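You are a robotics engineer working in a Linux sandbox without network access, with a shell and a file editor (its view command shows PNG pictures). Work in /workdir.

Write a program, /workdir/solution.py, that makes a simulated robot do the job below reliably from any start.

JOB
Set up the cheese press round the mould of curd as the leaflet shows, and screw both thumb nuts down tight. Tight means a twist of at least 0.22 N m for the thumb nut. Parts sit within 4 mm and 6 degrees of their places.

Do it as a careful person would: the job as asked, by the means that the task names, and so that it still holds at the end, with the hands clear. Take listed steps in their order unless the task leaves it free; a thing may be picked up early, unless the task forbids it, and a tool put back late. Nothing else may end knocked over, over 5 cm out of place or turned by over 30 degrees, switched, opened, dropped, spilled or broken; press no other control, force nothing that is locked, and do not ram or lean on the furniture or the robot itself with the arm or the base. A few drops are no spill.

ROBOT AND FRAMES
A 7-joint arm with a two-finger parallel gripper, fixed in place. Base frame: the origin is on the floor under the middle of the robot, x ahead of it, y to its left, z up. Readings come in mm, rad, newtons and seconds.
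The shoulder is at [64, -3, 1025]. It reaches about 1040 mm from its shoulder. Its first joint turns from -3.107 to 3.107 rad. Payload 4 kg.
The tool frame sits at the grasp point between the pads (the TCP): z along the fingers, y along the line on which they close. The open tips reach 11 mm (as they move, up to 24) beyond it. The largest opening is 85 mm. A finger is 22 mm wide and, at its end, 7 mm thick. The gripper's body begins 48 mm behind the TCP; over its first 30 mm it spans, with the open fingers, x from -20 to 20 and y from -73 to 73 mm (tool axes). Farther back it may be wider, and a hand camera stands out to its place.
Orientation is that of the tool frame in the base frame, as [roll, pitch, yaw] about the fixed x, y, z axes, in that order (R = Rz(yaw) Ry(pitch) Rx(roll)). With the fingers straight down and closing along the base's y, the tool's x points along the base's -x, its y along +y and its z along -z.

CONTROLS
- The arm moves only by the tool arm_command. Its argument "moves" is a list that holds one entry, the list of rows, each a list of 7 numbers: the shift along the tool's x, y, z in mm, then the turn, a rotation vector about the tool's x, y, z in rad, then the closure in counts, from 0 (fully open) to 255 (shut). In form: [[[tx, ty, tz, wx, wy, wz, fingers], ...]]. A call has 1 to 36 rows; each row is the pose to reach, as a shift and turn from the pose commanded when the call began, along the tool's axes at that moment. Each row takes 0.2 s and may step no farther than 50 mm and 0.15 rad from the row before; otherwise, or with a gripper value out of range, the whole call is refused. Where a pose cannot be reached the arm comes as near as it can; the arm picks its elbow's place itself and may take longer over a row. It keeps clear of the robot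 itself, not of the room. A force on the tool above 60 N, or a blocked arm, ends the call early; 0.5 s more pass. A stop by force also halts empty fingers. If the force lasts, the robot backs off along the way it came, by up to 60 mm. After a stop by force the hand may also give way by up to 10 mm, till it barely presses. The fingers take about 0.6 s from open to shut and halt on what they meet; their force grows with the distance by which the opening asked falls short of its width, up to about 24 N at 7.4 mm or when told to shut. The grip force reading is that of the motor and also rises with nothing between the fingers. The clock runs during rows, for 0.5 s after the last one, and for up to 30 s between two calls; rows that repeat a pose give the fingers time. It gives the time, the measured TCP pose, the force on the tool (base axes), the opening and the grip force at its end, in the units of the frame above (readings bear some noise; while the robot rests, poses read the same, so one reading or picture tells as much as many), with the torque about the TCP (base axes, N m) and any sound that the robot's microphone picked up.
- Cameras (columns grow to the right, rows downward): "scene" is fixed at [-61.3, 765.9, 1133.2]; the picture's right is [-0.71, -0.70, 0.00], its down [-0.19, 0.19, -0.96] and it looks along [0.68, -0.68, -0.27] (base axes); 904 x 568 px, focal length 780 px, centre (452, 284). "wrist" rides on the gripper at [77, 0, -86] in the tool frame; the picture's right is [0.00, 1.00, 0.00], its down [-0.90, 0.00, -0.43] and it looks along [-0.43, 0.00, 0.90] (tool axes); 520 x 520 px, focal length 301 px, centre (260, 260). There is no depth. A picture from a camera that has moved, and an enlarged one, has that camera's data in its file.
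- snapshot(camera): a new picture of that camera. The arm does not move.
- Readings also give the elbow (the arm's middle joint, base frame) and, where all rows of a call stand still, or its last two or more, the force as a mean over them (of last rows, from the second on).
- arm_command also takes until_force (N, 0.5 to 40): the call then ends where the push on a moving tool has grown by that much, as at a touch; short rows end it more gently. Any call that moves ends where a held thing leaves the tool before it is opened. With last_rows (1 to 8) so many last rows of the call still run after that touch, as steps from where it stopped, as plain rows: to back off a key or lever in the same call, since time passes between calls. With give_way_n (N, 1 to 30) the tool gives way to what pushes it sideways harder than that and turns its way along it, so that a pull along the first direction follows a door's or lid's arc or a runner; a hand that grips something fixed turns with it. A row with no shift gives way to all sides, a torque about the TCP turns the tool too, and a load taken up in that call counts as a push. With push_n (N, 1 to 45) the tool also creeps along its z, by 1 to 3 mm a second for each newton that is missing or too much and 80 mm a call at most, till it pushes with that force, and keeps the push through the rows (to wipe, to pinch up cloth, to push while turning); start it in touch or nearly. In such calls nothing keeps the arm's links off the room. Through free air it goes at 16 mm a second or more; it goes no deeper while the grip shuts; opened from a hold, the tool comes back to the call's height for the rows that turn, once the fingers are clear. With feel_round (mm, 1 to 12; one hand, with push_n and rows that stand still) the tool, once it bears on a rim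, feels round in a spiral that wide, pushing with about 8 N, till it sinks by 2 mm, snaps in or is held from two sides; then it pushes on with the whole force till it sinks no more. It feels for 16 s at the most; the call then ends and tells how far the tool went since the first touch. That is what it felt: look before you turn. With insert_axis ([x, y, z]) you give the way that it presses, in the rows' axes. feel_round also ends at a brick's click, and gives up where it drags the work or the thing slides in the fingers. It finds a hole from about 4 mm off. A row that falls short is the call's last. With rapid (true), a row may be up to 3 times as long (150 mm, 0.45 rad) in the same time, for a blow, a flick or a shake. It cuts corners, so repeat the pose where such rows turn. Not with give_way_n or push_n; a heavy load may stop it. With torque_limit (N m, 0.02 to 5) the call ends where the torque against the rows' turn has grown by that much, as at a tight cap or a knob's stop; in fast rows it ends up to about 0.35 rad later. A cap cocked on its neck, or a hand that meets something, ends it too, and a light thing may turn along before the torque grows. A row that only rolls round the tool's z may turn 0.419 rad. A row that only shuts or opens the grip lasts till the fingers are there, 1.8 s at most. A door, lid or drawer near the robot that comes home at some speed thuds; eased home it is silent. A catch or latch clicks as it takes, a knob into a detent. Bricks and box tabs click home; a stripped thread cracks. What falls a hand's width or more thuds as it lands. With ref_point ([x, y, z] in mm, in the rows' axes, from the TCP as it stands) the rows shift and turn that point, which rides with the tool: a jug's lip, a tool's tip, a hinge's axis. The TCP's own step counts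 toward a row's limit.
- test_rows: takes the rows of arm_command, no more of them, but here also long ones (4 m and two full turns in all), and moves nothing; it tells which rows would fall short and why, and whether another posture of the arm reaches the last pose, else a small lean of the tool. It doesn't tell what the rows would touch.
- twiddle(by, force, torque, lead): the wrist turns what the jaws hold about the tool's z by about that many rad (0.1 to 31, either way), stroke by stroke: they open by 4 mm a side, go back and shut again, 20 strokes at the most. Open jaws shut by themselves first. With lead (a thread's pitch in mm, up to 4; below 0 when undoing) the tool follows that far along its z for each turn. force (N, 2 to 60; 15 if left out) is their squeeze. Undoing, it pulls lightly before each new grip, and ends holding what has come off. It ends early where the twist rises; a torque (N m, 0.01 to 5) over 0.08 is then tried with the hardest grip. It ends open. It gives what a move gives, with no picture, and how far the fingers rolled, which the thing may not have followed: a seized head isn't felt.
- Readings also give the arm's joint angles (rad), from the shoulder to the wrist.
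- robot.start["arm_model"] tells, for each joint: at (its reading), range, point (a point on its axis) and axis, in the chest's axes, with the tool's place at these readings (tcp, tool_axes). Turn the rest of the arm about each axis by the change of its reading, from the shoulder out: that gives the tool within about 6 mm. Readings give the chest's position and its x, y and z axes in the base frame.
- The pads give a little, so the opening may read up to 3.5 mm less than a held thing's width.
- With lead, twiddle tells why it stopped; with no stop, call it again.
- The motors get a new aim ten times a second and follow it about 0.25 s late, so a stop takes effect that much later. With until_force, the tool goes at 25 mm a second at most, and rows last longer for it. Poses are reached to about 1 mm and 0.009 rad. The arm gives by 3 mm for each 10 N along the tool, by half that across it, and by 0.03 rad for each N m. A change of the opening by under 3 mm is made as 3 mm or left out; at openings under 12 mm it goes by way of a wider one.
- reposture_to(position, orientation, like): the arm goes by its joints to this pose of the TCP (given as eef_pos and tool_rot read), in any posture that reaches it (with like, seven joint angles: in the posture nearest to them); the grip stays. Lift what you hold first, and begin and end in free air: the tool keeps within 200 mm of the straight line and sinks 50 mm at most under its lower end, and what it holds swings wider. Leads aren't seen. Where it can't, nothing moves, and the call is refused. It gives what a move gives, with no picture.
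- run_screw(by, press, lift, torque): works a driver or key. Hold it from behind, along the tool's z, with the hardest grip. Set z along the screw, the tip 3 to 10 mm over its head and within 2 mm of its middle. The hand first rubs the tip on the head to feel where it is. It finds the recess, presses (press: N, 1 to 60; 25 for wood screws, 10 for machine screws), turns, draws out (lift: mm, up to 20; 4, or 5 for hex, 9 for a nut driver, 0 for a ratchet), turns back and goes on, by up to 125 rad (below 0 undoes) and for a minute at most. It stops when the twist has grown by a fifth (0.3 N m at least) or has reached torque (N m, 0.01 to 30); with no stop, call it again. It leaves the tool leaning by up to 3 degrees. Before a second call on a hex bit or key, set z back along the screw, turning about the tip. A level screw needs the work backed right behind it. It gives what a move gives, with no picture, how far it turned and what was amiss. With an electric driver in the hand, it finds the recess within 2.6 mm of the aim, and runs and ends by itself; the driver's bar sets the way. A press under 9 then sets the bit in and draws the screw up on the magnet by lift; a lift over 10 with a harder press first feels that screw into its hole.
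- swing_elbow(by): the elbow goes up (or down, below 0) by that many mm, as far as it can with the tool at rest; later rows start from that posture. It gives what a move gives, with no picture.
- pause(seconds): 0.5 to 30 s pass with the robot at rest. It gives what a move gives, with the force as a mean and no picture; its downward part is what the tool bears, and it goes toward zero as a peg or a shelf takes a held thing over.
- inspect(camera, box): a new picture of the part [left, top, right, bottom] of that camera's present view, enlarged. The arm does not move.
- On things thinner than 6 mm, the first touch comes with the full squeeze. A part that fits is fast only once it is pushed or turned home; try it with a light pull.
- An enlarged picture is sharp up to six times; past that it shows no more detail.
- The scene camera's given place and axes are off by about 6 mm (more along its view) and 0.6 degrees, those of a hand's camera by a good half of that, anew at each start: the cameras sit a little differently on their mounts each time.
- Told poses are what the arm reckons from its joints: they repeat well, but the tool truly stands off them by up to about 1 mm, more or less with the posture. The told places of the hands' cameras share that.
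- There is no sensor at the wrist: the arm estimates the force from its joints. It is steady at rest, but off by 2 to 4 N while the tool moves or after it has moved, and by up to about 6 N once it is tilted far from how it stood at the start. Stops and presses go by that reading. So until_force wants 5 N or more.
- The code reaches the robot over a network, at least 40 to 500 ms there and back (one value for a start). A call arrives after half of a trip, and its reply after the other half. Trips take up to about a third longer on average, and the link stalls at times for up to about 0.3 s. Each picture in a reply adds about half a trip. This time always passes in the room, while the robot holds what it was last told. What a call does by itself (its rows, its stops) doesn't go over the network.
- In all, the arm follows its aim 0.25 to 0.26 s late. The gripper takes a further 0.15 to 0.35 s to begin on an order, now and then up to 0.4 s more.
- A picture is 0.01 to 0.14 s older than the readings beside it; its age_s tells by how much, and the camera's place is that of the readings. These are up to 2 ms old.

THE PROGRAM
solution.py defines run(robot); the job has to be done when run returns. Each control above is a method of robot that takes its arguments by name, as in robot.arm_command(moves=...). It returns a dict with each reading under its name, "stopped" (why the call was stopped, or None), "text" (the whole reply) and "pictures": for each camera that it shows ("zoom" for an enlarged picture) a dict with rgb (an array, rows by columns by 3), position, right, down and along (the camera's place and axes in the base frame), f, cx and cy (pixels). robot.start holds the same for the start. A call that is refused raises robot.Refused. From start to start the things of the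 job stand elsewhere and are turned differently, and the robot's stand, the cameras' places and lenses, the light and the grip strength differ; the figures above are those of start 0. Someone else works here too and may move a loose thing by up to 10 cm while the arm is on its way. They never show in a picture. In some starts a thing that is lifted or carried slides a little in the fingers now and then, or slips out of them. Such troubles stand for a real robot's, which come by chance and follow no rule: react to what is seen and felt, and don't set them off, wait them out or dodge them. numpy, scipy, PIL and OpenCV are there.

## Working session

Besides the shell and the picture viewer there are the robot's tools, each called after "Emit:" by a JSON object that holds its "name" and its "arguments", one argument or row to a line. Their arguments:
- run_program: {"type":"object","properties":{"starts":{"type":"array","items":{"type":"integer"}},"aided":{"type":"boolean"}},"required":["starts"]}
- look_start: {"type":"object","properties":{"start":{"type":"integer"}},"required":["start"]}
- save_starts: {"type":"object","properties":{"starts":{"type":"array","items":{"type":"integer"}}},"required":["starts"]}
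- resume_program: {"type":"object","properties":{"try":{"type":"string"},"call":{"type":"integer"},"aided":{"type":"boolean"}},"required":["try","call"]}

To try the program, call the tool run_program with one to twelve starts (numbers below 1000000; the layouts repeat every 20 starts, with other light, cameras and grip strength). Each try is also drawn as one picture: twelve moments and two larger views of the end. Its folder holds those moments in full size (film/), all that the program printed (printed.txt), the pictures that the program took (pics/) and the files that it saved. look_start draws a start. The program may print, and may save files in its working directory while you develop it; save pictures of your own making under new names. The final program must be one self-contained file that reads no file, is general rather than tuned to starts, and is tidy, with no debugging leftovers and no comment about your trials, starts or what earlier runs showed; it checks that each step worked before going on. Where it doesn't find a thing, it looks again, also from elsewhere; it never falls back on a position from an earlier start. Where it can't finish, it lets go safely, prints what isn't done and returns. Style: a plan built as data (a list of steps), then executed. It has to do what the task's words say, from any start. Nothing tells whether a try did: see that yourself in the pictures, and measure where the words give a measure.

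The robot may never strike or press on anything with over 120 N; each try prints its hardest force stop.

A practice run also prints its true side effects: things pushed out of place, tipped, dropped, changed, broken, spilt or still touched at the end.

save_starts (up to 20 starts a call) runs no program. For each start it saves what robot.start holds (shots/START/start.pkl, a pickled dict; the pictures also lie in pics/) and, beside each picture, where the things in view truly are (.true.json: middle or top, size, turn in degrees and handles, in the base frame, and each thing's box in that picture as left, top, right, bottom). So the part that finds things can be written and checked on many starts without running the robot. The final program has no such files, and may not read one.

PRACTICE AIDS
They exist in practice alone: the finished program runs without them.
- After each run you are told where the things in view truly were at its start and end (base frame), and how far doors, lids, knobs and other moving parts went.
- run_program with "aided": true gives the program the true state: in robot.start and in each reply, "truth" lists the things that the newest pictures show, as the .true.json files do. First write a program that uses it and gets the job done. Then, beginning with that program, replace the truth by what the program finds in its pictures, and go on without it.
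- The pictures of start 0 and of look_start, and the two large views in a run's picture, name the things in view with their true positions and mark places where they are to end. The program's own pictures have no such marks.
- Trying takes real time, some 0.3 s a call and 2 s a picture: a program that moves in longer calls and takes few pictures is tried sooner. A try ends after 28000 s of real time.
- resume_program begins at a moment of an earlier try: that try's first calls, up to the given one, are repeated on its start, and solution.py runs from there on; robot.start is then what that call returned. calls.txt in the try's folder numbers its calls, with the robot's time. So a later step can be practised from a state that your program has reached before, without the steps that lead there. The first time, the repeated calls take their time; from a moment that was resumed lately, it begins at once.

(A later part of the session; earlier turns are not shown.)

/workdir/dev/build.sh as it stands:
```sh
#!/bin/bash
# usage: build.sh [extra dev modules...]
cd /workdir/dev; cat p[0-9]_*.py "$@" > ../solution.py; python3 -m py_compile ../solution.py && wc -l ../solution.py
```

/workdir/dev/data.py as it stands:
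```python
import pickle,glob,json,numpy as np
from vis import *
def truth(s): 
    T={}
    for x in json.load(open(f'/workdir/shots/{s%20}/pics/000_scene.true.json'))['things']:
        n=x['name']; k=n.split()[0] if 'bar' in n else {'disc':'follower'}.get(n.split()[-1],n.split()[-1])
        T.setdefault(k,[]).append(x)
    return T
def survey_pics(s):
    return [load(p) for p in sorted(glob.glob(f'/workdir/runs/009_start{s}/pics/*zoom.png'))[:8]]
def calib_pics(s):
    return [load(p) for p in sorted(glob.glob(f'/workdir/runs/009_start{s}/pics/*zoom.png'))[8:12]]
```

```bash
cd /workdir; cat dev/p5_steps.py; cat dev/d_log.py
```

```text
# ---------------------------------------------------------------- the work

# How a part is held: the opening to come with, its width, the heights on the part between
# which the pads bear, and how far from the part's axis they do.
Grip = namedtuple("Grip", "opening width low high offset", defaults=(0.0,))
GRIPS = {
    "pan": Grip(14, 3, 10.5, 18, 59),
    "mould": Grip(16, 4, 53, 72, 43.5),
    "follower": Grip(32, 18, 11, 26),
    "block": Grip(52, 40, 22, 40),
    "dark bar": Grip(44, 34, 2.5, 18),
    "post": Grip(32, 18, 62, 85),
    "seat": Grip(40, 28, 2.5, 10),
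    "spring": Grip(32, 18, 14, 36),
    "pale bar": Grip(42, 34, 2.5, 16),
    "nut": Grip(48, 35, 8, 20),
}
LEANS = (0.0, 0.1, 0.2, 0.3, 0.42, -0.15)
HOVER = 85.0                # height over the grip from which a part is looked at
SIGHT = 35.0                # height over the first touch from which its place is looked at
TOUCH = 7.0                 # force at which a move ends, in N
PITCH = 1.25                # of the rods' thread
TIGHT = 0.35                # twist to which the nuts are turned, in N m
# Offsets, in the tool's x and y, at which a part is tried that did not go in at once.
NUDGES = [(0, 0), (1, 0), (-1, 0), (0, 1), (0, -1), (2, 0), (-2, 0), (1.3, 1.5), (-1.3, -1.5), (1.3, -1.5), (-1.3, 1.5)]


def grip_pose(kind, lean, side=0):
    """The pose of the tool in the frame of an upright part."""
    grip, R = GRIPS[kind], attitude(0, lean)
    middle = (grip.low + grip.high) / 2
    beyond = (middle - grip.low - 11 * abs(np.sin(lean))) / np.cos(lean)
    return Pose(side * grip.offset * Y + middle * Z + (beyond - fingertip(grip.width)) * R[:, 2], R)


def spun(pose, angle):
    return pose @ Pose(np.zeros(3), turn(angle * Z))


class Fitter:
    """Takes parts up, puts them in place and screws the nuts down."""

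    def __init__(self, robot):
        self.arm = Arm(robot)
        self.bench = Bench(self.arm)

    def best_spin(self, kind, pose, grip, above, obstacles):
        """The best turn of a grip about the axis of a part in this pose, and what it costs."""
        options = [(np.inf, 0.0)]
        for angle in np.arange(0, 2 * np.pi, np.pi / 12 if SHAPES[kind].round else np.pi):
            tool = spun(pose, angle) @ grip
            spare = min(spare_reach(tool), spare_reach(tool.shifted(above * Z)))
            if spare > 0 and abs(roll_of(tool)) < 2.4:
                gaps = self.bench.gaps(tool, GRIPS[kind].opening, obstacles)
                if gaps.min() > -0.5:
                    crowding = np.exp(-gaps[:-len(WRIST_BOXES)] / 4).sum() + 4 * np.exp(-gaps[-len(WRIST_BOXES):] / 8).sum()
                    options.append((crowding + 0.5 * np.exp(-spare / 15) + 0.05 * roll_of(tool) ** 2, angle))
        return min(options)

    def plan_grip(self, part, goal, above):
        """A grip that serves both where the part stands and where it is to go, with its turns there."""
        obstacles, options = self.bench.obstacles(without=part), []
        for lean, side in itertools.product(LEANS, (1, -1) if GRIPS[part.kind].offset else (0,)):
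            grip = grip_pose(part.kind, lean, side)
            cost, spin = self.best_spin(part.kind, part.pose, grip, HOVER, obstacles)
            goal_cost, goal_spin = self.best_spin(part.kind, goal, grip, above, obstacles)
            options.append((cost + goal_cost + abs(lean), grip, spin, goal_spin))
        cost, *plan = min(options, key=lambda option: option[0])
        if cost == np.inf:
            raise Trouble(f"the {part.kind} cannot be reached")
        return plan

    def confirm(self, view, part, search):
        """Fits a loose part to a close picture, and checks that it is still there."""
        self.bench.fit([view], [part], doubt_on_table(part), search)
        rating = self.bench.rate([view], part)
        if rating.edges < 0.4 or rating.colour < 0.15:
            self.bench.phantoms = [*self.bench.phantoms[-3:], part]
            raise Trouble(f"the {part.kind} is not where it was seen")

    def pick(self, part, grip, spin):
        arm, bench, size = self.arm, self.bench, GRIPS[part.kind]
        part.pose = spun(part.pose, spin)
        arm.fingers(size.opening)
        bench.travel((part.pose @ grip).shifted(HOVER * Z))
        view = arm.look()
        self.confirm(view, part, 6)
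        for other in bench.loose:
            rating = bench.rate([view], other)
            if np.linalg.norm(other.middle - part.middle) < 200 and rating.seen > 0.3 and rating.edges < 0.12:
                raise Trouble(f"the {other.kind} has been moved")
        arm.move((part.pose @ grip).shifted(HOVER * Z))
        if arm.move(part.pose @ grip, 5, TOUCH):
            raise Trouble(f"the fingers met something at the {part.kind}")
        self.confirm(arm.look(part.middle, part.shape.radius + 8), part, 3)
        if np.linalg.norm((part.pose @ grip).p - arm.tool.p) > 1:
            arm.move(part.pose @ grip)
        arm.fingers(0)
        if not max(size.width - 4, 1.5) < arm.width < size.width + 3:
            arm.fingers(size.opening)
            raise Trouble(f"the fingers missed the {part.kind}")
        ideal, seen = grip.inverse(), arm.tool.inverse() @ part.pose
        bench.hold = Pose(np.array([seen.p[0], ideal.p[1], seen.p[2]]), ideal.R)
        bench.held, arm.held_width = part, arm.width
        bench.loose.remove(part)
        arm.move(arm.aim.shifted(HOVER * Z), 12)

    def goal_of(self, step):
        """The pose in which the step's part is to end."""
        press = self.bench.press
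        height = press[step.support].pose.p[2] + step.rise
        middle = np.mean([press[name].pose.p for name in step.guides], 0)
        return Pose(at_height(middle, height), turn(bearing(press["base"].pose.R[:, 0]) * Z))

    def sight(self, step, spin):
        """Holds the part over its place, and measures both in one picture."""
        arm, bench, part = self.arm, self.bench, self.bench.held
        goal = spun(self.goal_of(step), spin)
        aside = 0 if part.shape.round else -45 * goal.R[:, 1] * np.sign(goal.R[:, 1] @ direction(azimuth(goal.p)))
        bench.travel((goal @ bench.hold.inverse()).shifted((step.entry + SIGHT) * Z + aside))
        part.pose = arm.tool @ bench.hold
        view = arm.look(part.pose.p - 10 * Z, part.shape.radius + 32)
        bench.fit([view], [part], [3, 0.5, 3, 0.01, 0.05, 0 if part.shape.round else 0.005], 8, arm.tool.R)
        if bench.rate([view], part).edges < 0.35:
            raise Trouble(f"the {part.kind} sits badly in the fingers")
        bench.hold = arm.tool.inverse() @ part.pose
        guides = [bench.press[name] for name in step.guides]
        bench.fit([view], guides, [3, 3, 0, 0, 0, 0], 4)
        if max(bench.rate([view], guide).edges for guide in guides) < 0.3:
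            raise Trouble(f"the place of the {part.kind} is not where it was seen")

    def insert(self, step, spin):
        """Lowers the held part into its place, feeling for it where it does not go in at once."""
        arm, bench = self.arm, self.bench
        for attempt, nudge in enumerate([(0, 0), *NUDGES]):
            if attempt < 2:
                self.sight(step, spin)
            goal = spun(self.goal_of(step), spin)
            tool = (goal @ bench.hold.inverse()).shifted(goal.R @ [*nudge, 0])
            heights = [step.entry + 4, step.entry - 3, 5, step.end]
            stops = [tool.shifted(h * Z) for h in sorted(heights, reverse=True)]
            if attempt < 2:
                arm.move(Pose(at_height(stops[0].p, arm.aim.p[2]), stops[0].R))
            arm.move(stops[0], 10)
            arm.follow([p for a, b, pace in zip(stops, stops[1:], (1.2, 5, 1.2)) for p in line(a, b, pace)], TOUCH)
            if arm.aim.p[2] - tool.p[2] < min(step.entry / 2, 4):
                return goal
            arm.move(Pose(at_height(arm.aim.p, stops[0].p[2]), arm.aim.R), 8)
        raise Trouble(f"the {step.name} does not go into its place")

    def let_go(self, rise):
        self.arm.fingers(GRIPS[self.bench.held.kind].opening)
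        self.bench.held = None
        self.arm.move(self.arm.aim.shifted(rise * Z), 12)

    def put(self, step):
        """Puts one part in place and checks that it is there."""
        bench = self.bench
        goal = self.goal_of(step)
        parts = [t for t in bench.loose if t.kind == step.kind]
        if not parts:
            raise Trouble(f"the {step.name} was not found")
        part = min(parts, key=lambda t: np.linalg.norm(t.middle - goal.p))
        grip, spin, goal_spin = self.plan_grip(part, goal, step.entry + SIGHT)
        self.pick(part, grip, spin)
        part.pose = self.insert(step, goal_spin)
        self.let_go(step.entry + SIGHT)
        bench.press[step.name] = part
        view = bench.view_press()
        seen = Thing(part.kind, part.pose)
        fit([view], [seen], [t for t in bench.things if t is not part], [1, 1, 4, 0.02, 0.02, 0], 6)
        rating = rate([view], seen, [t for t in bench.things if t is not part], bench.white)
        if rating.edges < 0.3 or not -8 < seen.pose.p[2] - part.pose.p[2] < 5:
            del bench.press[step.name]
            raise Trouble(f"the {step.name} did not stay in its place")

    def nut_heights(self, names):
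        view, heights = self.bench.view_press(), {}
        for name in names:
            nut = self.bench.press[name]
            self.bench.fit([view], [nut], [0, 0, 5, 0, 0, 0], 6)
            heights[name] = nut.pose.p[2]
        return heights

    def turn_nut(self, nut, angle):
        """Turns a nut down by this angle at most. Returns how far it went and whether it is tight."""
        arm, bench, obstacles = self.arm, self.bench, self.bench.obstacles(without=nut)
        upright = Pose(nut.pose.p, turn(azimuth(nut.pose.p) * Z))
        grips = (grip_pose("nut", lean) for lean in np.arange(0, 0.2, 0.01))
        grip = next((g for g in grips if spare_reach(upright @ g) > 0), None)
        if grip is None:
            raise Trouble("a nut cannot be reached")
        arm.fingers(GRIPS["nut"].opening)
        bench.travel(within_reach((upright @ grip).shifted(45 * Z)))
        view = arm.look(nut.middle, 40)
        bench.fit([view], [nut], [2, 2, 0, 0, 0, 0], 4)
        if bench.rate([view], nut).edges < 0.35:
            raise Trouble("a nut is not on its rod")
        tool = Pose(nut.pose.p, upright.R) @ grip
        arm.move(within_reach(tool.shifted(16 * Z)), 10)
        if arm.move(tool, 3, TOUCH):
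            raise Trouble("the fingers met something at a nut")
        reply = arm.robot.twiddle(by=float(angle), lead=PITCH, torque=TIGHT)
        arm.take_up(reply)
        arm.opening = arm.width
        arm.rise(45)
        arm.unwind()
        return reply["fingers rolled"], "rose to the torque" in (reply["stopped"] or "")

    def tighten(self, step):
        """Screws the nuts down by turns, so that the bars stay level, till neither goes further."""
        seat = self.bench.press[step.support].pose.p[2] + step.rise
        tight = set()
        for _ in range(24):
            heights = self.nut_heights(step.nuts)
            name = max(set(step.nuts) - tight, key=heights.get)
            drop = max(heights[name] - max(seat + 1, min(heights.values()) - 0.5), 0.0) if heights[name] > seat + 1.5 else 0
            drop = max(drop, min(heights[name] - min(heights.values()), 1.0) + 0.7)
            rolled, stopped = self.turn_nut(self.bench.press[name], min(drop / PITCH * 2 * np.pi, 31))
            tight = (tight if rolled < 1.0 else set()) | ({name} if stopped else set())
            if len(tight) == len(step.nuts):
                return
        raise Trouble("the nuts do not come tight")

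    def recover(self):
        """Frees the hand and looks over the table anew."""
        if self.bench.held and self.arm.held_width:
            raise SystemExit("held")
        self.bench.held = None
        self.bench.survey()


# A part goes `rise` over the foot of its support, centred on its guides. It first meets them
# `entry` over that place, and is let go at a touch or else at `end` over it.
Put = namedtuple("Put", "name kind guides support rise entry end", defaults=(-4.0,))
Tighten = namedtuple("Tighten", "name nuts support rise")
PLAN = [
    Put("pan", "pan", ["base"], "base", 26, 6),
    Put("mould", "mould", ["pan"], "pan", 4, 5),
    Put("follower", "follower", ["mould"], "mould", 49, 23),
    Put("block", "block", ["follower"], "follower", 8, 18),
    Put("dark bar", "dark bar", ["rod 1", "rod 2"], "block", 40, 90),
    Put("post", "post", ["dark bar"], "dark bar", 8, 10),
    Put("seat 1", "seat", ["rod 1"], "dark bar", 18, 72, end=1.2),
    Put("seat 2", "seat", ["rod 2"], "dark bar", 18, 72, end=1.0),
    Put("spring 1", "spring", ["rod 1"], "seat 1", 10, 62, end=1.2),
    Put("spring 2", "spring", ["rod 2"], "seat 2", 10, 62, end=1.2),
    Put("pale bar", "pale bar", ["rod 1", "rod 2"], "spring 1", 36, 29),
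    Put("nut 1", "nut", ["rod 1"], "rod 1", 175, 4),
    Put("nut 2", "nut", ["rod 2"], "rod 2", 175, 4),
    Tighten("tightening of the nuts", ["nut 1", "nut 2"], "pale bar", 16),
]


def run(robot):
    fitter = Fitter(robot)
    fitter.arm.unwind()
    fitter.bench.survey()
    for step in PLAN:
        for attempt in range(3):
            try:
                (fitter.put if isinstance(step, Put) else fitter.tighten)(step)
                break
            except Trouble as trouble:
                print(f"{step.name}: {trouble}")
                fitter.recover()
        else:
            print("Not done:", ", ".join(s.name for s in PLAN[PLAN.index(step):]))
            return
    fitter.bench.view_press()
    print("The press is set up and both nuts are tight.")


# ======== development logging (not part of the final program)
import pickle,time,traceback,sys
_L=open('log.txt','w'); _S=dict(arm=None,n=0,truth={},fits=[],step='')
np.set_printoptions(precision=1,suppress=True,linewidth=200,floatmode='fixed')
def log(*a):
    arm=_S['arm']; print(f"[{arm.reply['time_s'] if arm else 0:6.1f} c{_S['n']}]",*a,file=_L,flush=True)
class _Robot:
    def __init__(s,r): s._r=r; s.start=r.start; s.Refused=r.Refused
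    def __getattr__(s,name):
        def call(**k):
            d=getattr(s._r,name)(**k); _S['n']+=1
            if d.get('truth'): _S['truth']=d['truth']
            if name=='twiddle': log('twiddle',k,d['fingers rolled'],d.get('strokes'),d['stopped'],d['eef_pos'],d['wrist_force'],d['joint angles'][6])
            elif d.get('stopped'): log('  stop',d['stopped'][:70],d['eef_pos'],'F',d['wrist_force'],'w',d['grip_width'])
            for l in d['text'].split('\n'):
                if 'sound' in l or 'hear' in l: log('  SOUND',l[:100])
            return d
        return call
_TK={'base':'press base','post':'post','pan':'pan','mould':'mould','follower':'disc','block':'block','dark bar':'dark','pale bar':'pale','seat':'seat','spring':'coil','nut':'nut'}
def _true(t):
    c=[x for x in _S['truth'] if _TK.get(t.kind,'??') in x['name']]
    if not c: return ''
    x=min(c,key=lambda x:np.linalg.norm(x['centre']-t.middle)); d=t.middle-x['centre']
    return f"err{d if t.kind!='base' else d[:2]} tilt{x['tilt']}"
_fit=fit
def fit(views,group,others,doubt,search,axes=np.eye(3),**k):
    b=[t.pose for t in group]; rec=None
    if len(views)==1:
        v=views[0]; rec=dict(call=_S['n'],step=_S['step'],who=sys._getframe(1).f_code.co_name+'/'+sys._getframe(2).f_code.co_name,cam=(v.camera.p,v.camera.R),tool=(v.tool.p,v.tool.R),w=_S['arm'].width,f=v.f,c=v.centre,
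            jpg=cv2.imencode('.jpg',v.rgb,[1,96])[1],group=[(t.kind,t.pose.p,t.pose.R) for t in group],others=[(t.kind,t.pose.p,t.pose.R) for t in others if t not in group],doubt=doubt,search=search,axes=axes,truth=_S['truth'])
    _fit(views,group,others,doubt,search,axes,**k)
    if rec:
        rec['after']=[(t.kind,t.pose.p,t.pose.R) for t in group]; _S['fits'].append(rec); t=group[0]
        r=[rate(views,g,others,_S['fitter'].bench.white) for g in group]
        log(f"  fit#{len(_S['fits'])-1}",rec['who'],t.kind,'moved',(t.middle-b[0].out(Z*t.shape.height/2))@axes,'deg',np.degrees(Rotation.from_matrix(t.pose.R@b[0].R.T).as_rotvec()@axes),*[f'{x.edges:.2f}/{x.colour:.2f}/{x.seen:.2f}' for x in r],_true(t))
def _wrap(cls,name,before=None,after=None):
    f=getattr(cls,name)
    def g(s,*a,**k):
        if before: before(s,*a,**k)
        try: r=f(s,*a,**k)
        except Trouble as e:
            if not hasattr(e,'told'): e.told=1; log('TROUBLE',name,e)
            raise
        if after: after(s,r,*a,**k)
        return r
    setattr(cls,name,g)
def _step(s,step): _S['step']=step.name; log('==',step.name); _dump()
def _dump():
    b=_S['fitter'].bench; a=_S['arm']
    pickle.dump(dict(fits=_S['fits'],white=b.white,clutter=b.clutter,seat=(a.camera_seat.p,a.camera_seat.R),things=[(t.kind,t.pose.p,t.pose.R) for t in b.things]),open('log.pkl','wb'))
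_wrap(Fitter,'__init__',after=lambda s,r,*a:_S.update(arm=s.arm,fitter=s))
_wrap(Fitter,'put',_step); _wrap(Fitter,'tighten',_step)
_wrap(Fitter,'plan_grip',after=lambda s,r,part,goal,above:log('  grip lean',round(float(np.arcsin(r[0].R[2,0])),2),'roll',round(roll_of(spun(part.pose,r[1])@r[0]),1),round(roll_of(spun(goal,r[2])@r[0]),1),'at',part.pose.p[:2]))
_wrap(Fitter,'insert',after=lambda s,r,step,spin:log('  IN dz',round((s.arm.tool@s.bench.hold).p[2]-r.p[2],1),'aim',round((s.arm.aim@s.bench.hold).p[2]-r.p[2],1),'xy',((s.arm.tool@s.bench.hold).p-r.p)[:2],'F',s.arm.reply['wrist_force'],'w',s.arm.width))
_wrap(Fitter,'nut_heights',after=lambda s,r,*a:log('  heights',{k:round(float(v),1) for k,v in r.items()}))
_wrap(Bench,'survey',after=lambda s,r:log('survey',len(s.loose),'clutter',len(s.clutter),'missing',[k for k,n in KIT.items() if sum(t.kind==k for t in s.things)!=n]))
_run=run
def run(robot):
    t0=time.time()
    try: _run(_Robot(robot))
    except BaseException: log(traceback.format_exc()); print(traceback.format_exc()[-300:])
    _dump(); log('real',round(time.time()-t0))
```

```bash
cd /workdir; dev/build.sh d_log.py; cat dev/core.py dev/sheet.py; cat shots/0/pics/*wrist*.true.json | head -c 3000
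```

```text
1128 ../solution.py
import glob
for f in sorted(glob.glob('/workdir/dev/p[0-9]_*.py')): exec(compile(open(f).read(),f,'exec'))
import data,vis,pickle,time
from sheet import sheet
def mkview(c,w=85,tool=None,seat=HERE):
    R=np.array([c['right'],c['down'],c['along']]).T
    if tool is None:
        al=np.array([-.4305,0,.9026]); ri=np.array([0,1.,0]); M=Pose(np.array([76.7,0,-86.4]),np.array([ri,np.cross(al,ri),al]).T)
        tool=Pose(c['position'],R)@M.inverse()
    return View(c,tool,w,seat)
NAMES={'dark':'dark bar','pale':'pale bar'}
def true_things(s):
    out=[]
    for k,v in data.truth(s).items():
        k=NAMES.get(k,k)
        if k in SHAPES:
            for t in v: out.append(Thing(k,Pose(at_height(t['centre'],740),turn(Z*np.radians(t['yaw'])))))
    return out
def overlay(v,things,others=(),scale=1,text=''):
    im=cv2.resize(v.rgb[:,:,::-1].copy(),None,fx=scale,fy=scale,interpolation=cv2.INTER_CUBIC)
    for t in things:
        P,T=v.edges_of([t],[*things,*others])
        for q in v.project(P): cv2.circle(im,tuple(np.int32((q*scale-.5)*16)),int(14*max(1,scale*.6)),(0,255,0),-1,cv2.LINE_AA,4)
    if text: cv2.putText(im,text,(3,18*scale),0,.6*scale,(0,255,255),scale)
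    return im
np.set_printoptions(precision=2,suppress=True,linewidth=170)
import sys,cv2,numpy as np
def sheet(paths,out,cols=3,w=520,label=True):
    ims=[]
    for p in paths:
        im=cv2.imread(p) if isinstance(p,str) else p
        im=cv2.resize(im,(w,int(im.shape[0]*w/im.shape[1])),interpolation=cv2.INTER_AREA)
        if label and isinstance(p,str): cv2.putText(im,p.split('/')[-1][:-4],(3,14),0,.5,(0,255,255),1)
        ims.append(im)
    rows=[]
    for i in range(0,len(ims),cols):
        r=ims[i:i+cols]; h=max(x.shape[0] for x in r)
        r=[np.pad(x,((0,h-x.shape[0]),(0,0),(0,0))) for x in r]
        r=np.hstack(r); rows.append(np.pad(r,((0,0),(0,cols*w-r.shape[1]),(0,0))))
    cv2.imwrite(out,np.vstack(rows))
if __name__=='__main__':
    sheet(sys.argv[4:],sys.argv[1],int(sys.argv[2]),int(sys.argv[3]))
{"time_s": 0.0, "things": [{"name": "cheese press base", "centre": [619.0, 179.0, 848.0], "size": [220.0, 150.0, 217.0], "yaw": -90.0, "tilt": 0, "foot_top_z": [740.0, 957.0], "box": [18, 363, 217, 520]}, {"name": "gauge post", "centre": [573.0, -189.0, 782.0], "size": [18.0, 18.0, 85.0], "yaw": -105.0, "tilt": 0, "foot_top_z": [740.0, 825.0]}, {"name": "whey pan", "centre": [656.0, 408.0, 749.0], "size": [120.0, 120.0, 18.0], "yaw": 170.0, "tilt": 0, "foot_top_z": [740.0, 758.0], "box": [250, 387, 323, 445]}, {"name": "cheese mould", "centre": [485.0, 371.0, 776.0], "size": [90.0, 90.0, 72.0], "yaw": 168.0, "tilt": 0, "foot_top_z": [740.0, 812.0], "box": [230, 305, 303, 394]}, {"name": "follower disc", "centre": [653.0, -59.0, 753.0], "size": [80.0, 80.0, 26.0], "yaw": 46.0, "tilt": 0, "foot_top_z": [740.0, 766.0], "box": [0, 393, 23, 405]}, {"name": "pusher block", "centre": [495.0, -157.0, 760.0], "size": [40.0, 40.0, 40.0], "yaw": 106.0, "tilt": 0, "foot_top_z":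 [740.0, 780.0]}, {"name": "dark press bar", "centre": [438.0, 156.0, 749.0], "size": [210.0, 34.0, 18.0], "yaw": -96.0, "tilt": 0, "foot_top_z": [740.0, 758.0], "box": [21, 286, 187, 327]}, {"name": "pale top bar", "centre": [507.0, 129.0, 748.0], "size": [210.0, 34.0, 16.0], "yaw": -90.0, "tilt": 0, "foot_top_z": [740.0, 756.0], "box": [20, 333, 174, 358]}, {"name": "brass spring seat", "centre": [437.0, -72.0, 745.0], "size": [28.0, 28.0, 10.0], "yaw": 82.0, "tilt": 0, "foot_top_z": [740.0, 750.0]}, {"name": "coil spring", "centre": [725.0, 26.0, 758.0], "size": [19.0, 19.0, 36.0], "yaw": 30.0, "tilt": 0, "foot_top_z": [740.0, 776.0]}, {"name": "brass spring seat", "centre": [558.0, -101.0, 745.0], "size": [28.0, 28.0, 10.0], "yaw": -103.0, "tilt": 0, "foot_top_z": [740.0, 750.0]}, {"name": "coil spring", "centre": [487.0, -73.0, 758.0], "size": [19.0, 19.0, 36.0], "yaw": 9.0, "tilt": 0, "foot_top_z": [740.0, 776.0]}, {"name": "thumb nut", "centre": [721.0, -165.0, 750.0], "size": [36.0, 36.0, 20.0], "yaw": -151.0, "tilt": 0, "foot_top_z": [740.0, 760.0]}, {"name": "thumb nut", "centre": [502.0, -242.0, 750.0], "size": [36.0, 36.0, 20.0], "yaw": -138.0, "tilt": 0, "foot_top_z": [740.0, 760.0]}]}
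```

Emit:
{"name": "run_program", "arguments": {
  "starts": [0,1,2,3],
  "aided": true
}}

```text
start 0: the program ran to its end; ended at 326 s after 192 calls; force stops 0; side effects: press cup1 is still touched; picture: runs/011_start0/film.png
truly, at the start (base frame, mm): cheese press base middle [619.0, 179.0, 848.0], turned -90.0 degrees; gauge post middle [573.0, -189.0, 782.0], turned -105.0 degrees; whey pan middle [656.0, 408.0, 749.0], turned 170.0 degrees; cheese mould middle [485.0, 371.0, 776.0], turned 168.0 degrees; follower disc middle [653.0, -59.0, 753.0], turned 46.0 degrees; pusher block middle [495.0, -157.0, 760.0], turned 106.0 degrees; dark press bar middle [438.0, 156.0, 749.0], turned -96.0 degrees; pale top bar middle [507.0, 129.0, 748.0], turned -90.0 degrees; brass spring seat middle [437.0, -72.0, 745.0], turned 82.0 degrees; coil spring middle [725.0, 26.0, 758.0], turned 30.0 degrees; brass spring seat middle [558.0, -101.0, 745.0], turned -103.0 degrees; coil spring middle [487.0, -73.0, 758.0], turned 9.0 degrees; thumb nut middle [721.0, -165.0, 750.0], turned -151.0 degrees; thumb nut middle [502.0, -242.0, 750.0], turned -138.0 degrees
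truly, at the end (base frame, mm): cheese press base middle [619.0, 179.0, 848.0], turned -90.0 degrees; gauge post middle [619.0, 179.0, 917.0], turned -75.0 degrees; whey pan middle [619.0, 178.0, 775.0], turned -100.0 degrees; cheese mould middle [620.0, 179.0, 806.0], turned -163.0 degrees; follower disc middle [621.0, 179.0, 832.0], turned 46.0 degrees; pusher block middle [622.0, 179.0, 847.0], turned -179.0 degrees; dark press bar middle [619.0, 179.0, 876.0], turned -90.0 degrees; pale top bar middle [507.0, 129.0, 748.0], turned -90.0 degrees; brass spring seat middle [437.0, -72.0, 745.0], turned 82.0 degrees; coil spring middle [725.0, 26.0, 758.0], turned 30.0 degrees; brass spring seat middle [618.0, 95.0, 996.0], turned -58.0 degrees; coil spring middle [487.0, -73.0, 758.0], turned 9.0 degrees; thumb nut middle [721.0, -165.0, 750.0], turned -151.0 degrees; thumb nut middle [502.0, -242.0, 750.0], turned -138.0 degrees; leaflet middle [917.0, 208.0, 873.0], turned -80.0 degrees
truly, parts that move: green mailer right lid wing turns from 90 (shut) to 0 (open) degrees: 0 at the start, 0 to 0 on the way, 0 at the end
seat 1: the place of the seat is not where it was seen
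back (most recent call last):
  File "solution.py", line 1126, in run
    try: _run(_Robot(robot))
         ~~~~^^^^^^^^^^^^^^^
  File "solution.py", line 1059, in run
    fitter.recover()
    ~~~~~~~~~~~~~~^^
  File "solution.py", line 1021, in recover
    raise SystemExit("held")
SystemExit: held

start 1: the program ran to its end; ended at 344 s after 190 calls; force stops 0; side effects: press cup1 is still touched; picture: runs/011_start1/film.png
truly, at the start (base frame, mm): cheese press base middle [649.0, 269.0, 848.0], turned -101.0 degrees; gauge post middle [514.0, 47.0, 782.0], turned -116.0 degrees; whey pan middle [695.0, 535.0, 749.0], turned 170.0 degrees; cheese mould middle [493.0, 556.0, 776.0], turned -16.0 degrees; follower disc middle [751.0, 3.0, 753.0], turned 93.0 degrees; pusher block middle [576.0, -133.0, 760.0], turned 146.0 degrees; dark press bar middle [448.0, 327.0, 749.0], turned -93.0 degrees; pale top bar middle [516.0, 247.0, 748.0], turned -88.0 degrees; brass spring seat middle [850.0, -26.0, 745.0], turned -32.0 degrees; coil spring middle [743.0, 93.0, 758.0], turned 95.0 degrees; brass spring seat middle [460.0, 52.0, 745.0], turned -12.0 degrees; coil spring middle [407.0, 164.0, 758.0], turned 62.0 degrees; thumb nut middle [502.0, -45.0, 750.0], turned 101.0 degrees; thumb nut middle [583.0, 63.0, 750.0], turned 73.0 degrees
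truly, at the end (base frame, mm): cheese press base middle [649.0, 269.0, 848.0], turned -101.0 degrees; gauge post middle [649.0, 268.0, 917.0], turned -97.0 degrees; whey pan middle [649.0, 268.0, 775.0], turned 166.0 degrees; cheese mould middle [648.0, 269.0, 806.0], turned -29.0 degrees; follower disc middle [649.0, 269.0, 832.0], turned 86.0 degrees; pusher block middle [649.0, 269.0, 847.0], turned 90.0 degrees; dark press bar middle [649.0, 269.0, 876.0], turned -101.0 degrees; pale top bar middle [516.0, 247.0, 748.0], turned -88.0 degrees; brass spring seat middle [850.0, -26.0, 745.0], turned -32.0 degrees; coil spring middle [743.0, 93.0, 758.0], turned 95.0 degrees; brass spring seat middle [633.0, 185.0, 996.0], turned 82.0 degrees; coil spring middle [407.0, 164.0, 758.0], turned 62.0 degrees; thumb nut middle [502.0, -45.0, 750.0], turned 101.0 degrees; thumb nut middle [583.0, 63.0, 750.0], turned 73.0 degrees; leaflet middle [915.0, 367.0, 873.0], turned -80.0 degrees; salve tin middle [830.0, -95.0, 749.0], turned 90.0 degrees
truly, parts that move: green mailer tuck flap turns from 90 (shut) to 0 (open) degrees: -0 at the start, -0 to -0 on the way, -0 at the end; green mailer right lid wing turns from 90 (shut) to 0 (open) degrees: 0 at the start, 0 to 0 on the way, 0 at the end
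seat 1: the place of the seat is not where it was seen
back (most recent call last):
  File "solution.py", line 1126, in run
    try: _run(_Robot(robot))
         ~~~~^^^^^^^^^^^^^^^
  File "solution.py", line 1059, in run
    fitter.recover()
    ~~~~~~~~~~~~~~^^
  File "solution.py", line 1021, in recover
    raise SystemExit("held")
SystemExit: held

start 2: the program ran to its end; ended at 346 s after 191 calls; force stops 0; side effects: press cup1 is still touched; picture: runs/011_start2/film.png
truly, at the start (base frame, mm): cheese press base middle [579.0, 103.0, 848.0], turned -89.0 degrees; gauge post middle [542.0, -239.0, 782.0], turned -110.0 degrees; whey pan middle [621.0, 370.0, 749.0], turned -90.0 degrees; cheese mould middle [431.0, 316.0, 776.0], turned -114.0 degrees; follower disc middle [574.0, -124.0, 753.0], turned -166.0 degrees; pusher block middle [679.0, -165.0, 760.0], turned 4.0 degrees; dark press bar middle [388.0, 112.0, 749.0], turned -92.0 degrees; pale top bar middle [462.0, 100.0, 748.0], turned -90.0 degrees; brass spring seat middle [439.0, -162.0, 745.0], turned -165.0 degrees; coil spring middle [610.0, 276.0, 758.0], turned 179.0 degrees; brass spring seat middle [418.0, -48.0, 745.0], turned -5.0 degrees; coil spring middle [604.0, -301.0, 758.0], turned -175.0 degrees; thumb nut middle [366.0, -113.0, 750.0], turned 124.0 degrees; thumb nut middle [517.0, -296.0, 750.0], turned -30.0 degrees; leaflet middle [838.0, 21.0, 873.0], turned -86.0 degrees
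truly, at the end (base frame, mm): cheese press base middle [579.0, 103.0, 848.0], turned -89.0 degrees; gauge post middle [579.0, 103.0, 917.0], turned -64.0 degrees; whey pan middle [580.0, 104.0, 775.0], turned 19.0 degrees; cheese mould middle [582.0, 104.0, 806.0], turned -85.0 degrees; follower disc middle [582.0, 104.0, 832.0], turned -134.0 degrees; pusher block middle [581.0, 105.0, 847.0], turned 46.0 degrees; dark press bar middle [579.0, 103.0, 876.0], turned -89.0 degrees; pale top bar middle [462.0, 100.0, 748.0], turned -90.0 degrees; brass spring seat middle [439.0, -162.0, 745.0], turned -165.0 degrees; coil spring middle [610.0, 276.0, 758.0], turned 179.0 degrees; brass spring seat middle [580.0, 18.0, 997.0], turned -7.0 degrees; coil spring middle [604.0, -301.0, 758.0], turned -175.0 degrees; thumb nut middle [366.0, -113.0, 750.0], turned 124.0 degrees; thumb nut middle [517.0, -296.0, 750.0], turned -30.0 degrees; leaflet middle [838.0, 21.0, 873.0], turned -86.0 degrees
truly, parts that move: green mailer right lid wing turns from 90 (shut) to 0 (open) degrees: 0 at the start, 0 to 0 on the way, 0 at the end
seat 1: the place of the seat is not where it was seen
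back (most recent call last):
  File "solution.py", line 1126, in run
    try: _run(_Robot(robot))
         ~~~~^^^^^^^^^^^^^^^
  File "solution.py", line 1059, in run
    fitter.recover()
    ~~~~~~~~~~~~~~^^
  File "solution.py", line 1021, in recover
    raise SystemExit("held")
SystemExit: held

start 3: the program ran to its end; ended at 196 s after 119 calls; force stops 0; side effects: press mould is still touched; picture: runs/011_start3/film.png
truly, at the start (base frame, mm): cheese press base middle [672.0, 153.0, 848.0], turned -89.0 degrees; gauge post middle [705.0, -135.0, 782.0], turned -56.0 degrees; whey pan middle [682.0, 423.0, 749.0], turned 69.0 degrees; cheese mould middle [492.0, 330.0, 776.0], turned -19.0 degrees; follower disc middle [708.0, -39.0, 753.0], turned 69.0 degrees; pusher block middle [617.0, -210.0, 760.0], turned -103.0 degrees; dark press bar middle [433.0, 123.0, 749.0], turned -94.0 degrees; pale top bar middle [553.0, 152.0, 748.0], turned -90.0 degrees; brass spring seat middle [452.0, -119.0, 745.0], turned -106.0 degrees; coil spring middle [580.0, -64.0, 758.0], turned -160.0 degrees; brass spring seat middle [534.0, -135.0, 745.0], turned 65.0 degrees; coil spring middle [409.0, -43.0, 758.0], turned -59.0 degrees; thumb nut middle [545.0, -13.0, 750.0], turned -171.0 degrees; thumb nut middle [761.0, -171.0, 750.0], turned 94.0 degrees
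truly, at the end (base frame, mm): cheese press base middle [672.0, 153.0, 848.0], turned -89.0 degrees; gauge post middle [705.0, -135.0, 782.0], turned -56.0 degrees; whey pan middle [671.0, 154.0, 775.0], turned 40.0 degrees; cheese mould middle [672.0, 158.0, 814.0], turned 28.0 degrees; follower disc middle [708.0, -39.0, 753.0], turned 69.0 degrees; pusher block middle [617.0, -210.0, 760.0], turned -103.0 degrees; dark press bar middle [433.0, 123.0, 749.0], turned -94.0 degrees; pale top bar middle [553.0, 152.0, 748.0], turned -90.0 degrees; brass spring seat middle [452.0, -119.0, 745.0], turned -106.0 degrees; coil spring middle [580.0, -64.0, 758.0], turned -160.0 degrees; brass spring seat middle [534.0, -135.0, 745.0], turned 65.0 degrees; coil spring middle [409.0, -43.0, 758.0], turned -59.0 degrees; thumb nut middle [545.0, -13.0, 750.0], turned -171.0 degrees; thumb nut middle [761.0, -171.0, 750.0], turned 94.0 degrees; leaflet middle [908.0, 169.0, 873.0], turned -96.0 degrees; salve tin middle [830.0, -245.0, 749.0], turned 90.0 degrees
truly, parts that move: green mailer right lid wing turns from 90 (shut) to 0 (open) degrees: 0 at the start, 0 to 0 on the way, 0 at the end
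mould: the mould does not go into its place
back (most recent call last):
  File "solution.py", line 1126, in run
    try: _run(_Robot(robot))
         ~~~~^^^^^^^^^^^^^^^
  File "solution.py", line 1059, in run
    fitter.recover()
    ~~~~~~~~~~~~~~^^
  File "solution.py", line 1021, in recover
    raise SystemExit("held")
SystemExit: held
```

```bash
cd /workdir; cat runs/011_start0/log.txt | cut -c1-200 | head -90
```

```text
[  46.1 c43] survey 13 clutter 1535 missing []
[  46.1 c43] == pan
[  46.1 c43]   grip lean 0.0 roll -0.8 1.1 at [656.6 408.1]
[  76.8 c47]   fit#0 fit/confirm pan moved [-0.2 -0.2  0.0] deg [0.0 0.0 0.0] 0.69/0.64/0.49 err[ 0.4 -0.1  0.0] tilt0
[  81.7 c50]   fit#1 fit/confirm pan moved [0.5 0.3 0.0] deg [0.0 0.0 0.0] 0.72/0.67/0.34 err[1.0 0.2 0.0] tilt0
[  95.1 c58]   fit#2 fit/sight pan moved [-1.0 -0.1 -0.4] deg [-0.0 -0.4 -0.0] 0.76/0.34/0.34 err[-1.1  0.1  1.3] tilt1
[  95.1 c58]   fit#3 fit/sight base moved [-0.6 -0.0  0.0] deg [0.0 0.0 0.0] 0.86/0.40/0.12 err[-0.5 -0.3] tilt0
[  97.4 c61]   stop stopped in row 12: the force on the tool changed by as much as was ask [675.5, 164.1, 800.3] F [1.5, -0.2, 2.9] w 4.4
[ 100.5 c61]   IN dz 0.3 aim 0.5 xy [-0.3 -0.4] F [1.5, -0.2, 2.9] w 4.4
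[ 110.0 c66]   fit#4 fit/follow_press base moved [0.3 0.6 0.0] deg [ 0.0  0.0 -0.0] 0.85/0.55/0.13 err[-0.2  0.3] tilt0
[ 110.0 c66]   fit#5 put/g pan moved [ 0.8 -0.0 -0.5] deg [ 0.0  0.7 -0.0] 0.78/0.71/0.51 err[ 0.6  1.3 -0.5] tilt0
[ 110.0 c66] == mould
[ 110.0 c66]   grip lean -0.15 roll -0.1 0.8 at [484.6 371.8]
[ 117.5 c70]   fit#6 fit/confirm mould moved [ 0.4 -0.0  0.0] deg [0.0 0.0 0.0] 0.81/0.51/0.44 err[-0.0  0.8  0.0] tilt0
[ 122.8 c73]   fit#7 fit/confirm mould moved [-0.5  0.2  0.0] deg [0.0 0.0 0.0] 0.76/0.33/0.33 err[-0.5  1.0  0.0] tilt0
[ 133.7 c80]   fit#8 fit/sight mould moved [0.6 0.2 0.3] deg [ 0.2 -0.5  0.0] 0.71/0.39/0.32 err[-0.1  0.2 -0.8] tilt1
[ 133.7 c80]   fit#9 fit/sight pan moved [-0.2 -1.2  0.0] deg [0.0 0.0 0.0] 0.76/0.44/0.20 err[-0.3  0.2  0.0] tilt0
[ 136.1 c83]   stop stopped in row 10: the force on the tool changed by as much as was ask [658.1, 159.0, 848.6] F [0.2, -0.4, -0.7] w 5.2
[ 139.0 c83]   IN dz -0.1 aim -0.2 xy [0.5 0.1] F [0.2, -0.4, -0.7] w 5.2
[ 147.8 c88]   fit#10 fit/follow_press base moved [-0.1 -0.3  0.0] deg [0.0 0.0 0.0] 0.82/0.49/0.13 err[-0.3  0.0] tilt0
[ 147.8 c88]   fit#11 put/g mould moved [0.7 1.3 0.7] deg [-0.3  0.8 -0.0] 0.81/0.51/0.45 err[-0.8  0.2  0.7] tilt0
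[ 147.8 c88] == follower
[ 147.8 c88]   grip lean 0.0 roll 0.1 -0.3 at [653.7 -60.3]
[ 154.8 c92]   fit#12 fit/confirm follower moved [0.4 1.0 0.0] deg [0.0 0.0 0.0] 0.76/0.71/0.37 err[ 1.1 -0.2  0.0] tilt0
[ 159.8 c95]   fit#13 fit/confirm follower moved [ 0.2 -0.0  0.0] deg [0.0 0.0 0.0] 0.76/0.59/0.27 err[ 1.2 -0.2  0.0] tilt0
[ 170.5 c102]   fit#14 fit/sight follower moved [-1.1 -0.2  0.4] deg [-0.0 -0.3  0.0] 0.78/0.59/0.26 err[ 0.6  0.1 -0.7] tilt0
[ 170.5 c102]   fit#15 fit/sight mould moved [1.6 1.5 0.0] deg [0.0 0.0 0.0] 0.79/0.52/0.22 err[ 0.1  0.3 -0.0] tilt0
[ 172.8 c105]   stop stopped in row 17: the force on the tool changed by as much as was ask [621.7, 179.8, 854.7] F [0.9, 0.8, 2.0] w 17.0
[ 177.2 c105]   IN dz -0.3 aim -0.3 xy [0.8 0.6] F [0.9, 0.8, 2.0] w 17.0
[ 184.0 c110]   fit#16 fit/follow_press base moved [ 0.3 -0.1  0.0] deg [0.0 0.0 0.1] 0.86/0.48/0.12 err[ 0.0 -0.0] tilt0
[ 184.0 c110]   fit#17 put/g follower moved [0.2 0.4 1.1] deg [-0.3  0.2 -0.0] 0.77/0.65/0.30 err[-0.4 -0.4  1.1] tilt0
[ 184.0 c110] == block
[ 184.0 c110]   grip lean 0.0 roll -1.0 -0.3 at [ 495.5 -158.0]
[ 194.5 c115]   fit#18 fit/confirm block moved [0.6 0.2 0.0] deg [0.0 0.0 0.0] 0.79/0.30/0.49 err[ 1.1 -0.8  0.0] tilt0
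[ 199.6 c118]   fit#19 fit/confirm block moved [ 0.5 -0.5  0.0] deg [0.0 0.0 0.0] 0.87/0.49/0.44 err[ 1.6 -1.2  0.0] tilt0
[ 212.4 c126]   fit#20 fit/sight block moved [-0.9 -0.3 -0.5] deg [-0.0 -0.3  0.0] 0.77/0.38/0.40 err[1.0 0.8 0.1] tilt1
[ 212.4 c126]   fit#21 fit/sight follower moved [1.0 0.7 0.0] deg [0.0 0.0 0.0] 0.79/0.55/0.26 err[ 0.4 -0.1 -0.0] tilt0
[ 214.7 c129]   stop stopped in row 16: the force on the tool changed by as much as was ask [622.6, 179.9, 871.6] F [1.6, -0.2, 2.6] w 40.0
[ 218.8 c129]   IN dz 0.4 aim 0.3 xy [0.1 0.2] F [1.6, -0.2, 2.6] w 40.0
[ 225.5 c134]   fit#22 fit/follow_press base moved [-0.1  0.1  0.0] deg [ 0.0  0.0 -0.1] 0.86/0.50/0.15 err[-0.1  0.0] tilt0
[ 225.5 c134]   fit#23 put/g block moved [-0.1  0.1  0.5] deg [-0.0  0.3 -0.0] 0.87/0.35/0.43 err[0.2 0.1 0.5] tilt0
[ 225.5 c134] == dark bar
[ 225.5 c134]   grip lean 0.1 roll 1.1 1.3 at [437.9 156.2]
[ 234.0 c138]   fit#24 fit/confirm dark bar moved [-0.4  0.2  0.0] deg [0.0 0.0 0.0] 0.90/0.49/0.33 err[-0.6  0.4  0.0] tilt0
[ 239.2 c141]   fit#25 fit/confirm dark bar moved [-0.6 -0.0  0.0] deg [ 0.0  0.0 -0.0] 0.83/0.43/0.24 err[-1.2  0.3  0.0] tilt0
[ 247.3 c147]   fit#26 fit/sight dark bar moved [ 0.3 -0.8  0.5] deg [ 0.0 -0.3 -0.3] 0.70/0.51/0.22 err[-0.1  0.6 -0.2] tilt1
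[ 247.3 c147]   fit#27 fit/sight rod moved [-1.0  0.2  0.0] deg [0.0 0.0 0.0] 0.20/0.08/0.00 0.55/0.39/0.36 
[ 257.3 c151]   IN dz -0.4 aim -4.0 xy [0.7 0.4] F [-0.9, -0.1, 6.8] w 34.0
[ 268.4 c156]   fit#28 fit/follow_press base moved [-0.1  0.3  0.0] deg [0.0 0.0 0.0] 0.84/0.47/0.12 err[-0.3  0.3] tilt0
[ 268.4 c156]   fit#29 put/g dark bar moved [ 0.5  0.4 -0.1] deg [ 0.1  0.3 -0.0] 0.73/0.71/0.43 err[-0.1  0.9 -0.1] tilt0
[ 268.4 c156] == post
[ 268.4 c156]   grip lean 0.0 roll 0.1 -0.0 at [ 573.3 -190.1]
[ 275.3 c160]   fit#30 fit/confirm post moved [0.4 0.3 0.0] deg [0.0 0.0 0.0] 0.74/0.68/0.53 err[ 0.8 -0.8  0.5] tilt0
[ 280.5 c163]   fit#31 fit/confirm post moved [0.1 0.5 0.0] deg [0.0 0.0 0.0] 0.76/0.53/0.53 err[ 0.9 -0.4  0.5] tilt0
[ 292.4 c171]   fit#32 fit/sight post moved [-0.8 -0.7  0.1] deg [0.2 0.2 0.0] 0.55/0.34/0.47 err[ 0.6  0.7 -0.2] tilt0
[ 292.4 c171]   fit#33 fit/sight dark bar moved [1.1 0.2 0.0] deg [0.0 0.0 0.0] 0.79/0.55/0.38 err[ 0.5  0.7 -0.0] tilt0
[ 298.4 c174]   IN dz -0.1 aim -4.0 xy [0.2 0.3] F [0.1, -0.9, 8.0] w 18.1
[ 306.1 c179]   fit#34 fit/follow_press base moved [-0.0 -0.7  0.0] deg [0.0 0.0 0.0] 0.83/0.46/0.12 err[-0.3 -0.4] tilt0
[ 306.1 c179]   fit#35 put/g post moved [0.0 0.2 0.2] deg [-0.2  0.0 -0.0] 0.67/0.47/0.50 err[0.5 0.2 0.7] tilt0
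[ 306.1 c179] == seat 1
[ 306.1 c179]   grip lean 0.42 roll 0.5 0.9 at [ 558.4 -102.1]
[ 312.2 c183]   fit#36 fit/confirm seat moved [-0.1  1.2  0.0] deg [0.0 0.0 0.0] 0.83/0.57/0.54 err[0.3 0.1 0.0] tilt0
[ 317.3 c186]   fit#37 fit/confirm seat moved [0.3 0.2 0.0] deg [0.0 0.0 0.0] 0.84/0.37/0.52 err[0.5 0.3 0.0] tilt0
[ 326.4 c192]   fit#38 fit/sight seat moved [-0.2 -0.7  0.4] deg [-0.0 -0.1  0.0] 0.70/0.42/0.52 err[-0.2 -0.0 -0.3] tilt0
[ 326.4 c192]   fit#39 fit/sight rod moved [ 0.3 -0.1  0.0] deg [0.0 0.0 0.0] 0.27/0.08/0.01 
[ 326.4 c192] TROUBLE insert the place of the seat is not where it was seen
[ 326.4 c192] Traceback (most recent call last):
  File "solution.py", line 1055, in run
    (fitter.put if isinstance(step, Put) else fitter.tighten)(step)
    ~~~~~~~~~~~~~~~~~~~~~~~~~~~~~~~~~~~~~~~~~~~~~~~~~~~~~~~~~^^^^^^
  File "solution.py", line 1106, in g
    try: r=f(s,*a,**k)
           ~^^^^^^^^^^
  File "solution.py", line 959, in put
    part.pose = self.insert(step, goal_spin)
                ~~~~~~~~~~~^^^^^^^^^^^^^^^^^
  File "solution.py", line 1106, in g
    try: r=f(s,*a,**k)
           ~^^^^^^^^^^
  File "solution.py", line 930, in insert
    self.sight(step, spin)
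    ~~~~~~~~~~^^^^^^^^^^^^
  File "solution.py", line 923, in sight
    raise Trouble(f"the place of the {part.kind} is not where it was seen")
<run_path>.Trouble: the place of the seat is not where it was seen

During handling of the above exception, another exception occurred:

Traceback (most recent call last):
  File "solution.py", line 1126, in run
```

```bash
cd /workdir; cat runs/011_start3/log.txt | cut -c1-200 | head -60
```

```text
[  53.1 c43] survey 13 clutter 1535 missing []
[  53.1 c43] == pan
[  53.1 c43]   grip lean -0.15 roll 1.8 1.6 at [681.1 423.9]
[  81.9 c47]   fit#0 fit/confirm pan moved [-0.3 -0.7  0.0] deg [0.0 0.0 0.0] 0.71/0.71/0.54 err[-1.1  0.2  0.0] tilt0
[  87.3 c50]   fit#1 fit/confirm pan moved [0.3 0.1 0.0] deg [0.0 0.0 0.0] 0.77/0.70/0.35 err[-0.9  0.4  0.0] tilt0
[  99.9 c57]   fit#2 fit/sight pan moved [-0.4 -0.2  3.2] deg [ 0.0 -1.4  0.0] 0.67/0.62/0.38 err[ 2.0  0.1 -0.5] tilt3
[  99.9 c57]   fit#3 fit/sight base moved [0.4 0.7 0.0] deg [0.0 0.0 0.0] 0.84/0.35/0.09 err[-0.4  0.9] tilt0
[ 105.5 c60]   IN dz -2.1 aim -3.6 xy [1.1 0.4] F [4.7, 0.3, 2.5] w 4.8
[ 117.2 c65]   fit#4 fit/follow_press base moved [0.5 0.2 0.0] deg [0.0 0.0 0.2] 0.82/0.65/0.12 err[0.1 1.2] tilt0
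[ 117.2 c65]   fit#5 put/g pan moved [-0.0  1.0 -2.2] deg [ 0.3  0.1 -0.0] 0.80/0.78/0.48 err[ 1.1  1.1 -2.2] tilt0
[ 117.2 c65] == mould
[ 117.2 c65]   grip lean 0.0 roll -0.1 1.1 at [491.2 330.7]
[ 124.7 c69]   fit#6 fit/confirm mould moved [-0.2  0.2  0.0] deg [0.0 0.0 0.0] 0.78/0.57/0.42 err[-1.0  0.9  0.0] tilt0
[ 129.9 c72]   fit#7 fit/confirm mould moved [-0.1  0.0  0.0] deg [0.0 0.0 0.0] 0.83/0.48/0.31 err[-1.1  0.9  0.0] tilt0
[ 143.1 c79]   fit#8 fit/sight mould moved [-0.6  0.3  0.2] deg [ 0.1 -0.2 -0.0] 0.68/0.39/0.30 err[-2.0  0.4  0.4] tilt1
[ 143.1 c79]   fit#9 fit/sight pan moved [0.6 2.7 0.0] deg [0.0 0.0 0.0] 0.70/0.48/0.18 err[ 1.8  2.9 -0.0] tilt0
[ 145.8 c82]   stop stopped in row 9: the force on the tool changed by as much as was aske [715.2, 147.8, 852.5] F [-0.7, 0.0, -0.4] w 5.1
[ 151.1 c85]   fit#10 fit/sight mould moved [ 0.5 -0.1 -0.4] deg [-0.4  0.4 -0.0] 0.73/0.40/0.29 err[-1.5  0.3  0.8] tilt1
[ 151.1 c85]   fit#11 fit/sight pan moved [-0.1  0.5  0.0] deg [0.0 0.0 0.0] 0.70/0.40/0.17 err[ 1.6  3.4 -0.0] tilt0
[ 153.7 c88]   stop stopped in row 7: the force on the tool changed by as much as was aske [715.4, 147.8, 852.5] F [1.5, -1.0, -0.9] w 5.1
[ 157.5 c91]   stop stopped in row 7: the force on the tool changed by as much as was aske [715.3, 149.2, 852.7] F [1.4, 1.7, 0.3] w 5.1
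[ 161.3 c94]   stop stopped in row 7: the force on the tool changed by as much as was aske [715.3, 147.2, 852.5] F [-0.5, -0.7, -0.8] w 5.1
[ 165.1 c97]   stop stopped in row 8: the force on the tool changed by as much as was aske [714.1, 148.2, 852.0] F [-0.9, 0.8, -2.1] w 5.1
[ 169.1 c100]   stop stopped in row 8: the force on the tool changed by as much as was aske [716.5, 147.7, 852.6] F [1.1, 1.5, -1.1] w 5.1
[ 173.1 c103]   stop stopped in row 7: the force on the tool changed by as much as was aske [715.7, 149.9, 852.2] F [-0.6, 0.3, -1.9] w 5.1
[ 176.8 c106]   stop stopped in row 8: the force on the tool changed by as much as was aske [714.7, 146.1, 852.1] F [-0.6, -0.3, -0.2] w 5.1
[ 180.7 c109]   stop stopped in row 9: the force on the tool changed by as much as was aske [714.2, 149.4, 851.6] F [1.4, 0.2, -1.5] w 5.1
[ 184.8 c112]   stop stopped in row 8: the force on the tool changed by as much as was aske [716.2, 146.6, 852.1] F [0.2, 2.0, -0.8] w 5.1
[ 188.8 c115]   stop stopped in row 7: the force on the tool changed by as much as was aske [717.2, 149.1, 852.7] F [-0.3, 0.1, 0.8] w 5.1
[ 192.5 c118]   stop stopped in row 7: the force on the tool changed by as much as was aske [712.9, 147.7, 851.3] F [-0.1, -0.6, -0.1] w 5.1
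[ 195.4 c119] TROUBLE insert the mould does not go into its place
[ 195.4 c119] Traceback (most recent call last):
  File "solution.py", line 1055, in run
    (fitter.put if isinstance(step, Put) else fitter.tighten)(step)
    ~~~~~~~~~~~~~~~~~~~~~~~~~~~~~~~~~~~~~~~~~~~~~~~~~~~~~~~~~^^^^^^
  File "solution.py", line 1106, in g
    try: r=f(s,*a,**k)
           ~^^^^^^^^^^
  File "solution.py", line 959, in put
    part.pose = self.insert(step, goal_spin)
                ~~~~~~~~~~~^^^^^^^^^^^^^^^^^
  File "solution.py", line 1106, in g
    try: r=f(s,*a,**k)
           ~^^^^^^^^^^
  File "solution.py", line 942, in insert
    raise Trouble(f"the {step.name} does not go into its place")
<run_path>.Trouble: the mould does not go into its place

During handling of the above exception, another exception occurred:

Traceback (most recent call last):
  File "solution.py", line 1126, in run
    try: _run(_Robot(robot))
         ~~~~^^^^^^^^^^^^^^^
  File "solution.py", line 1059, in run
    fitter.recover()
    ~~~~~~~~~~~~~~^^
  File "solution.py", line 1021, in recover
    raise SystemExit("held")
SystemExit: held
```

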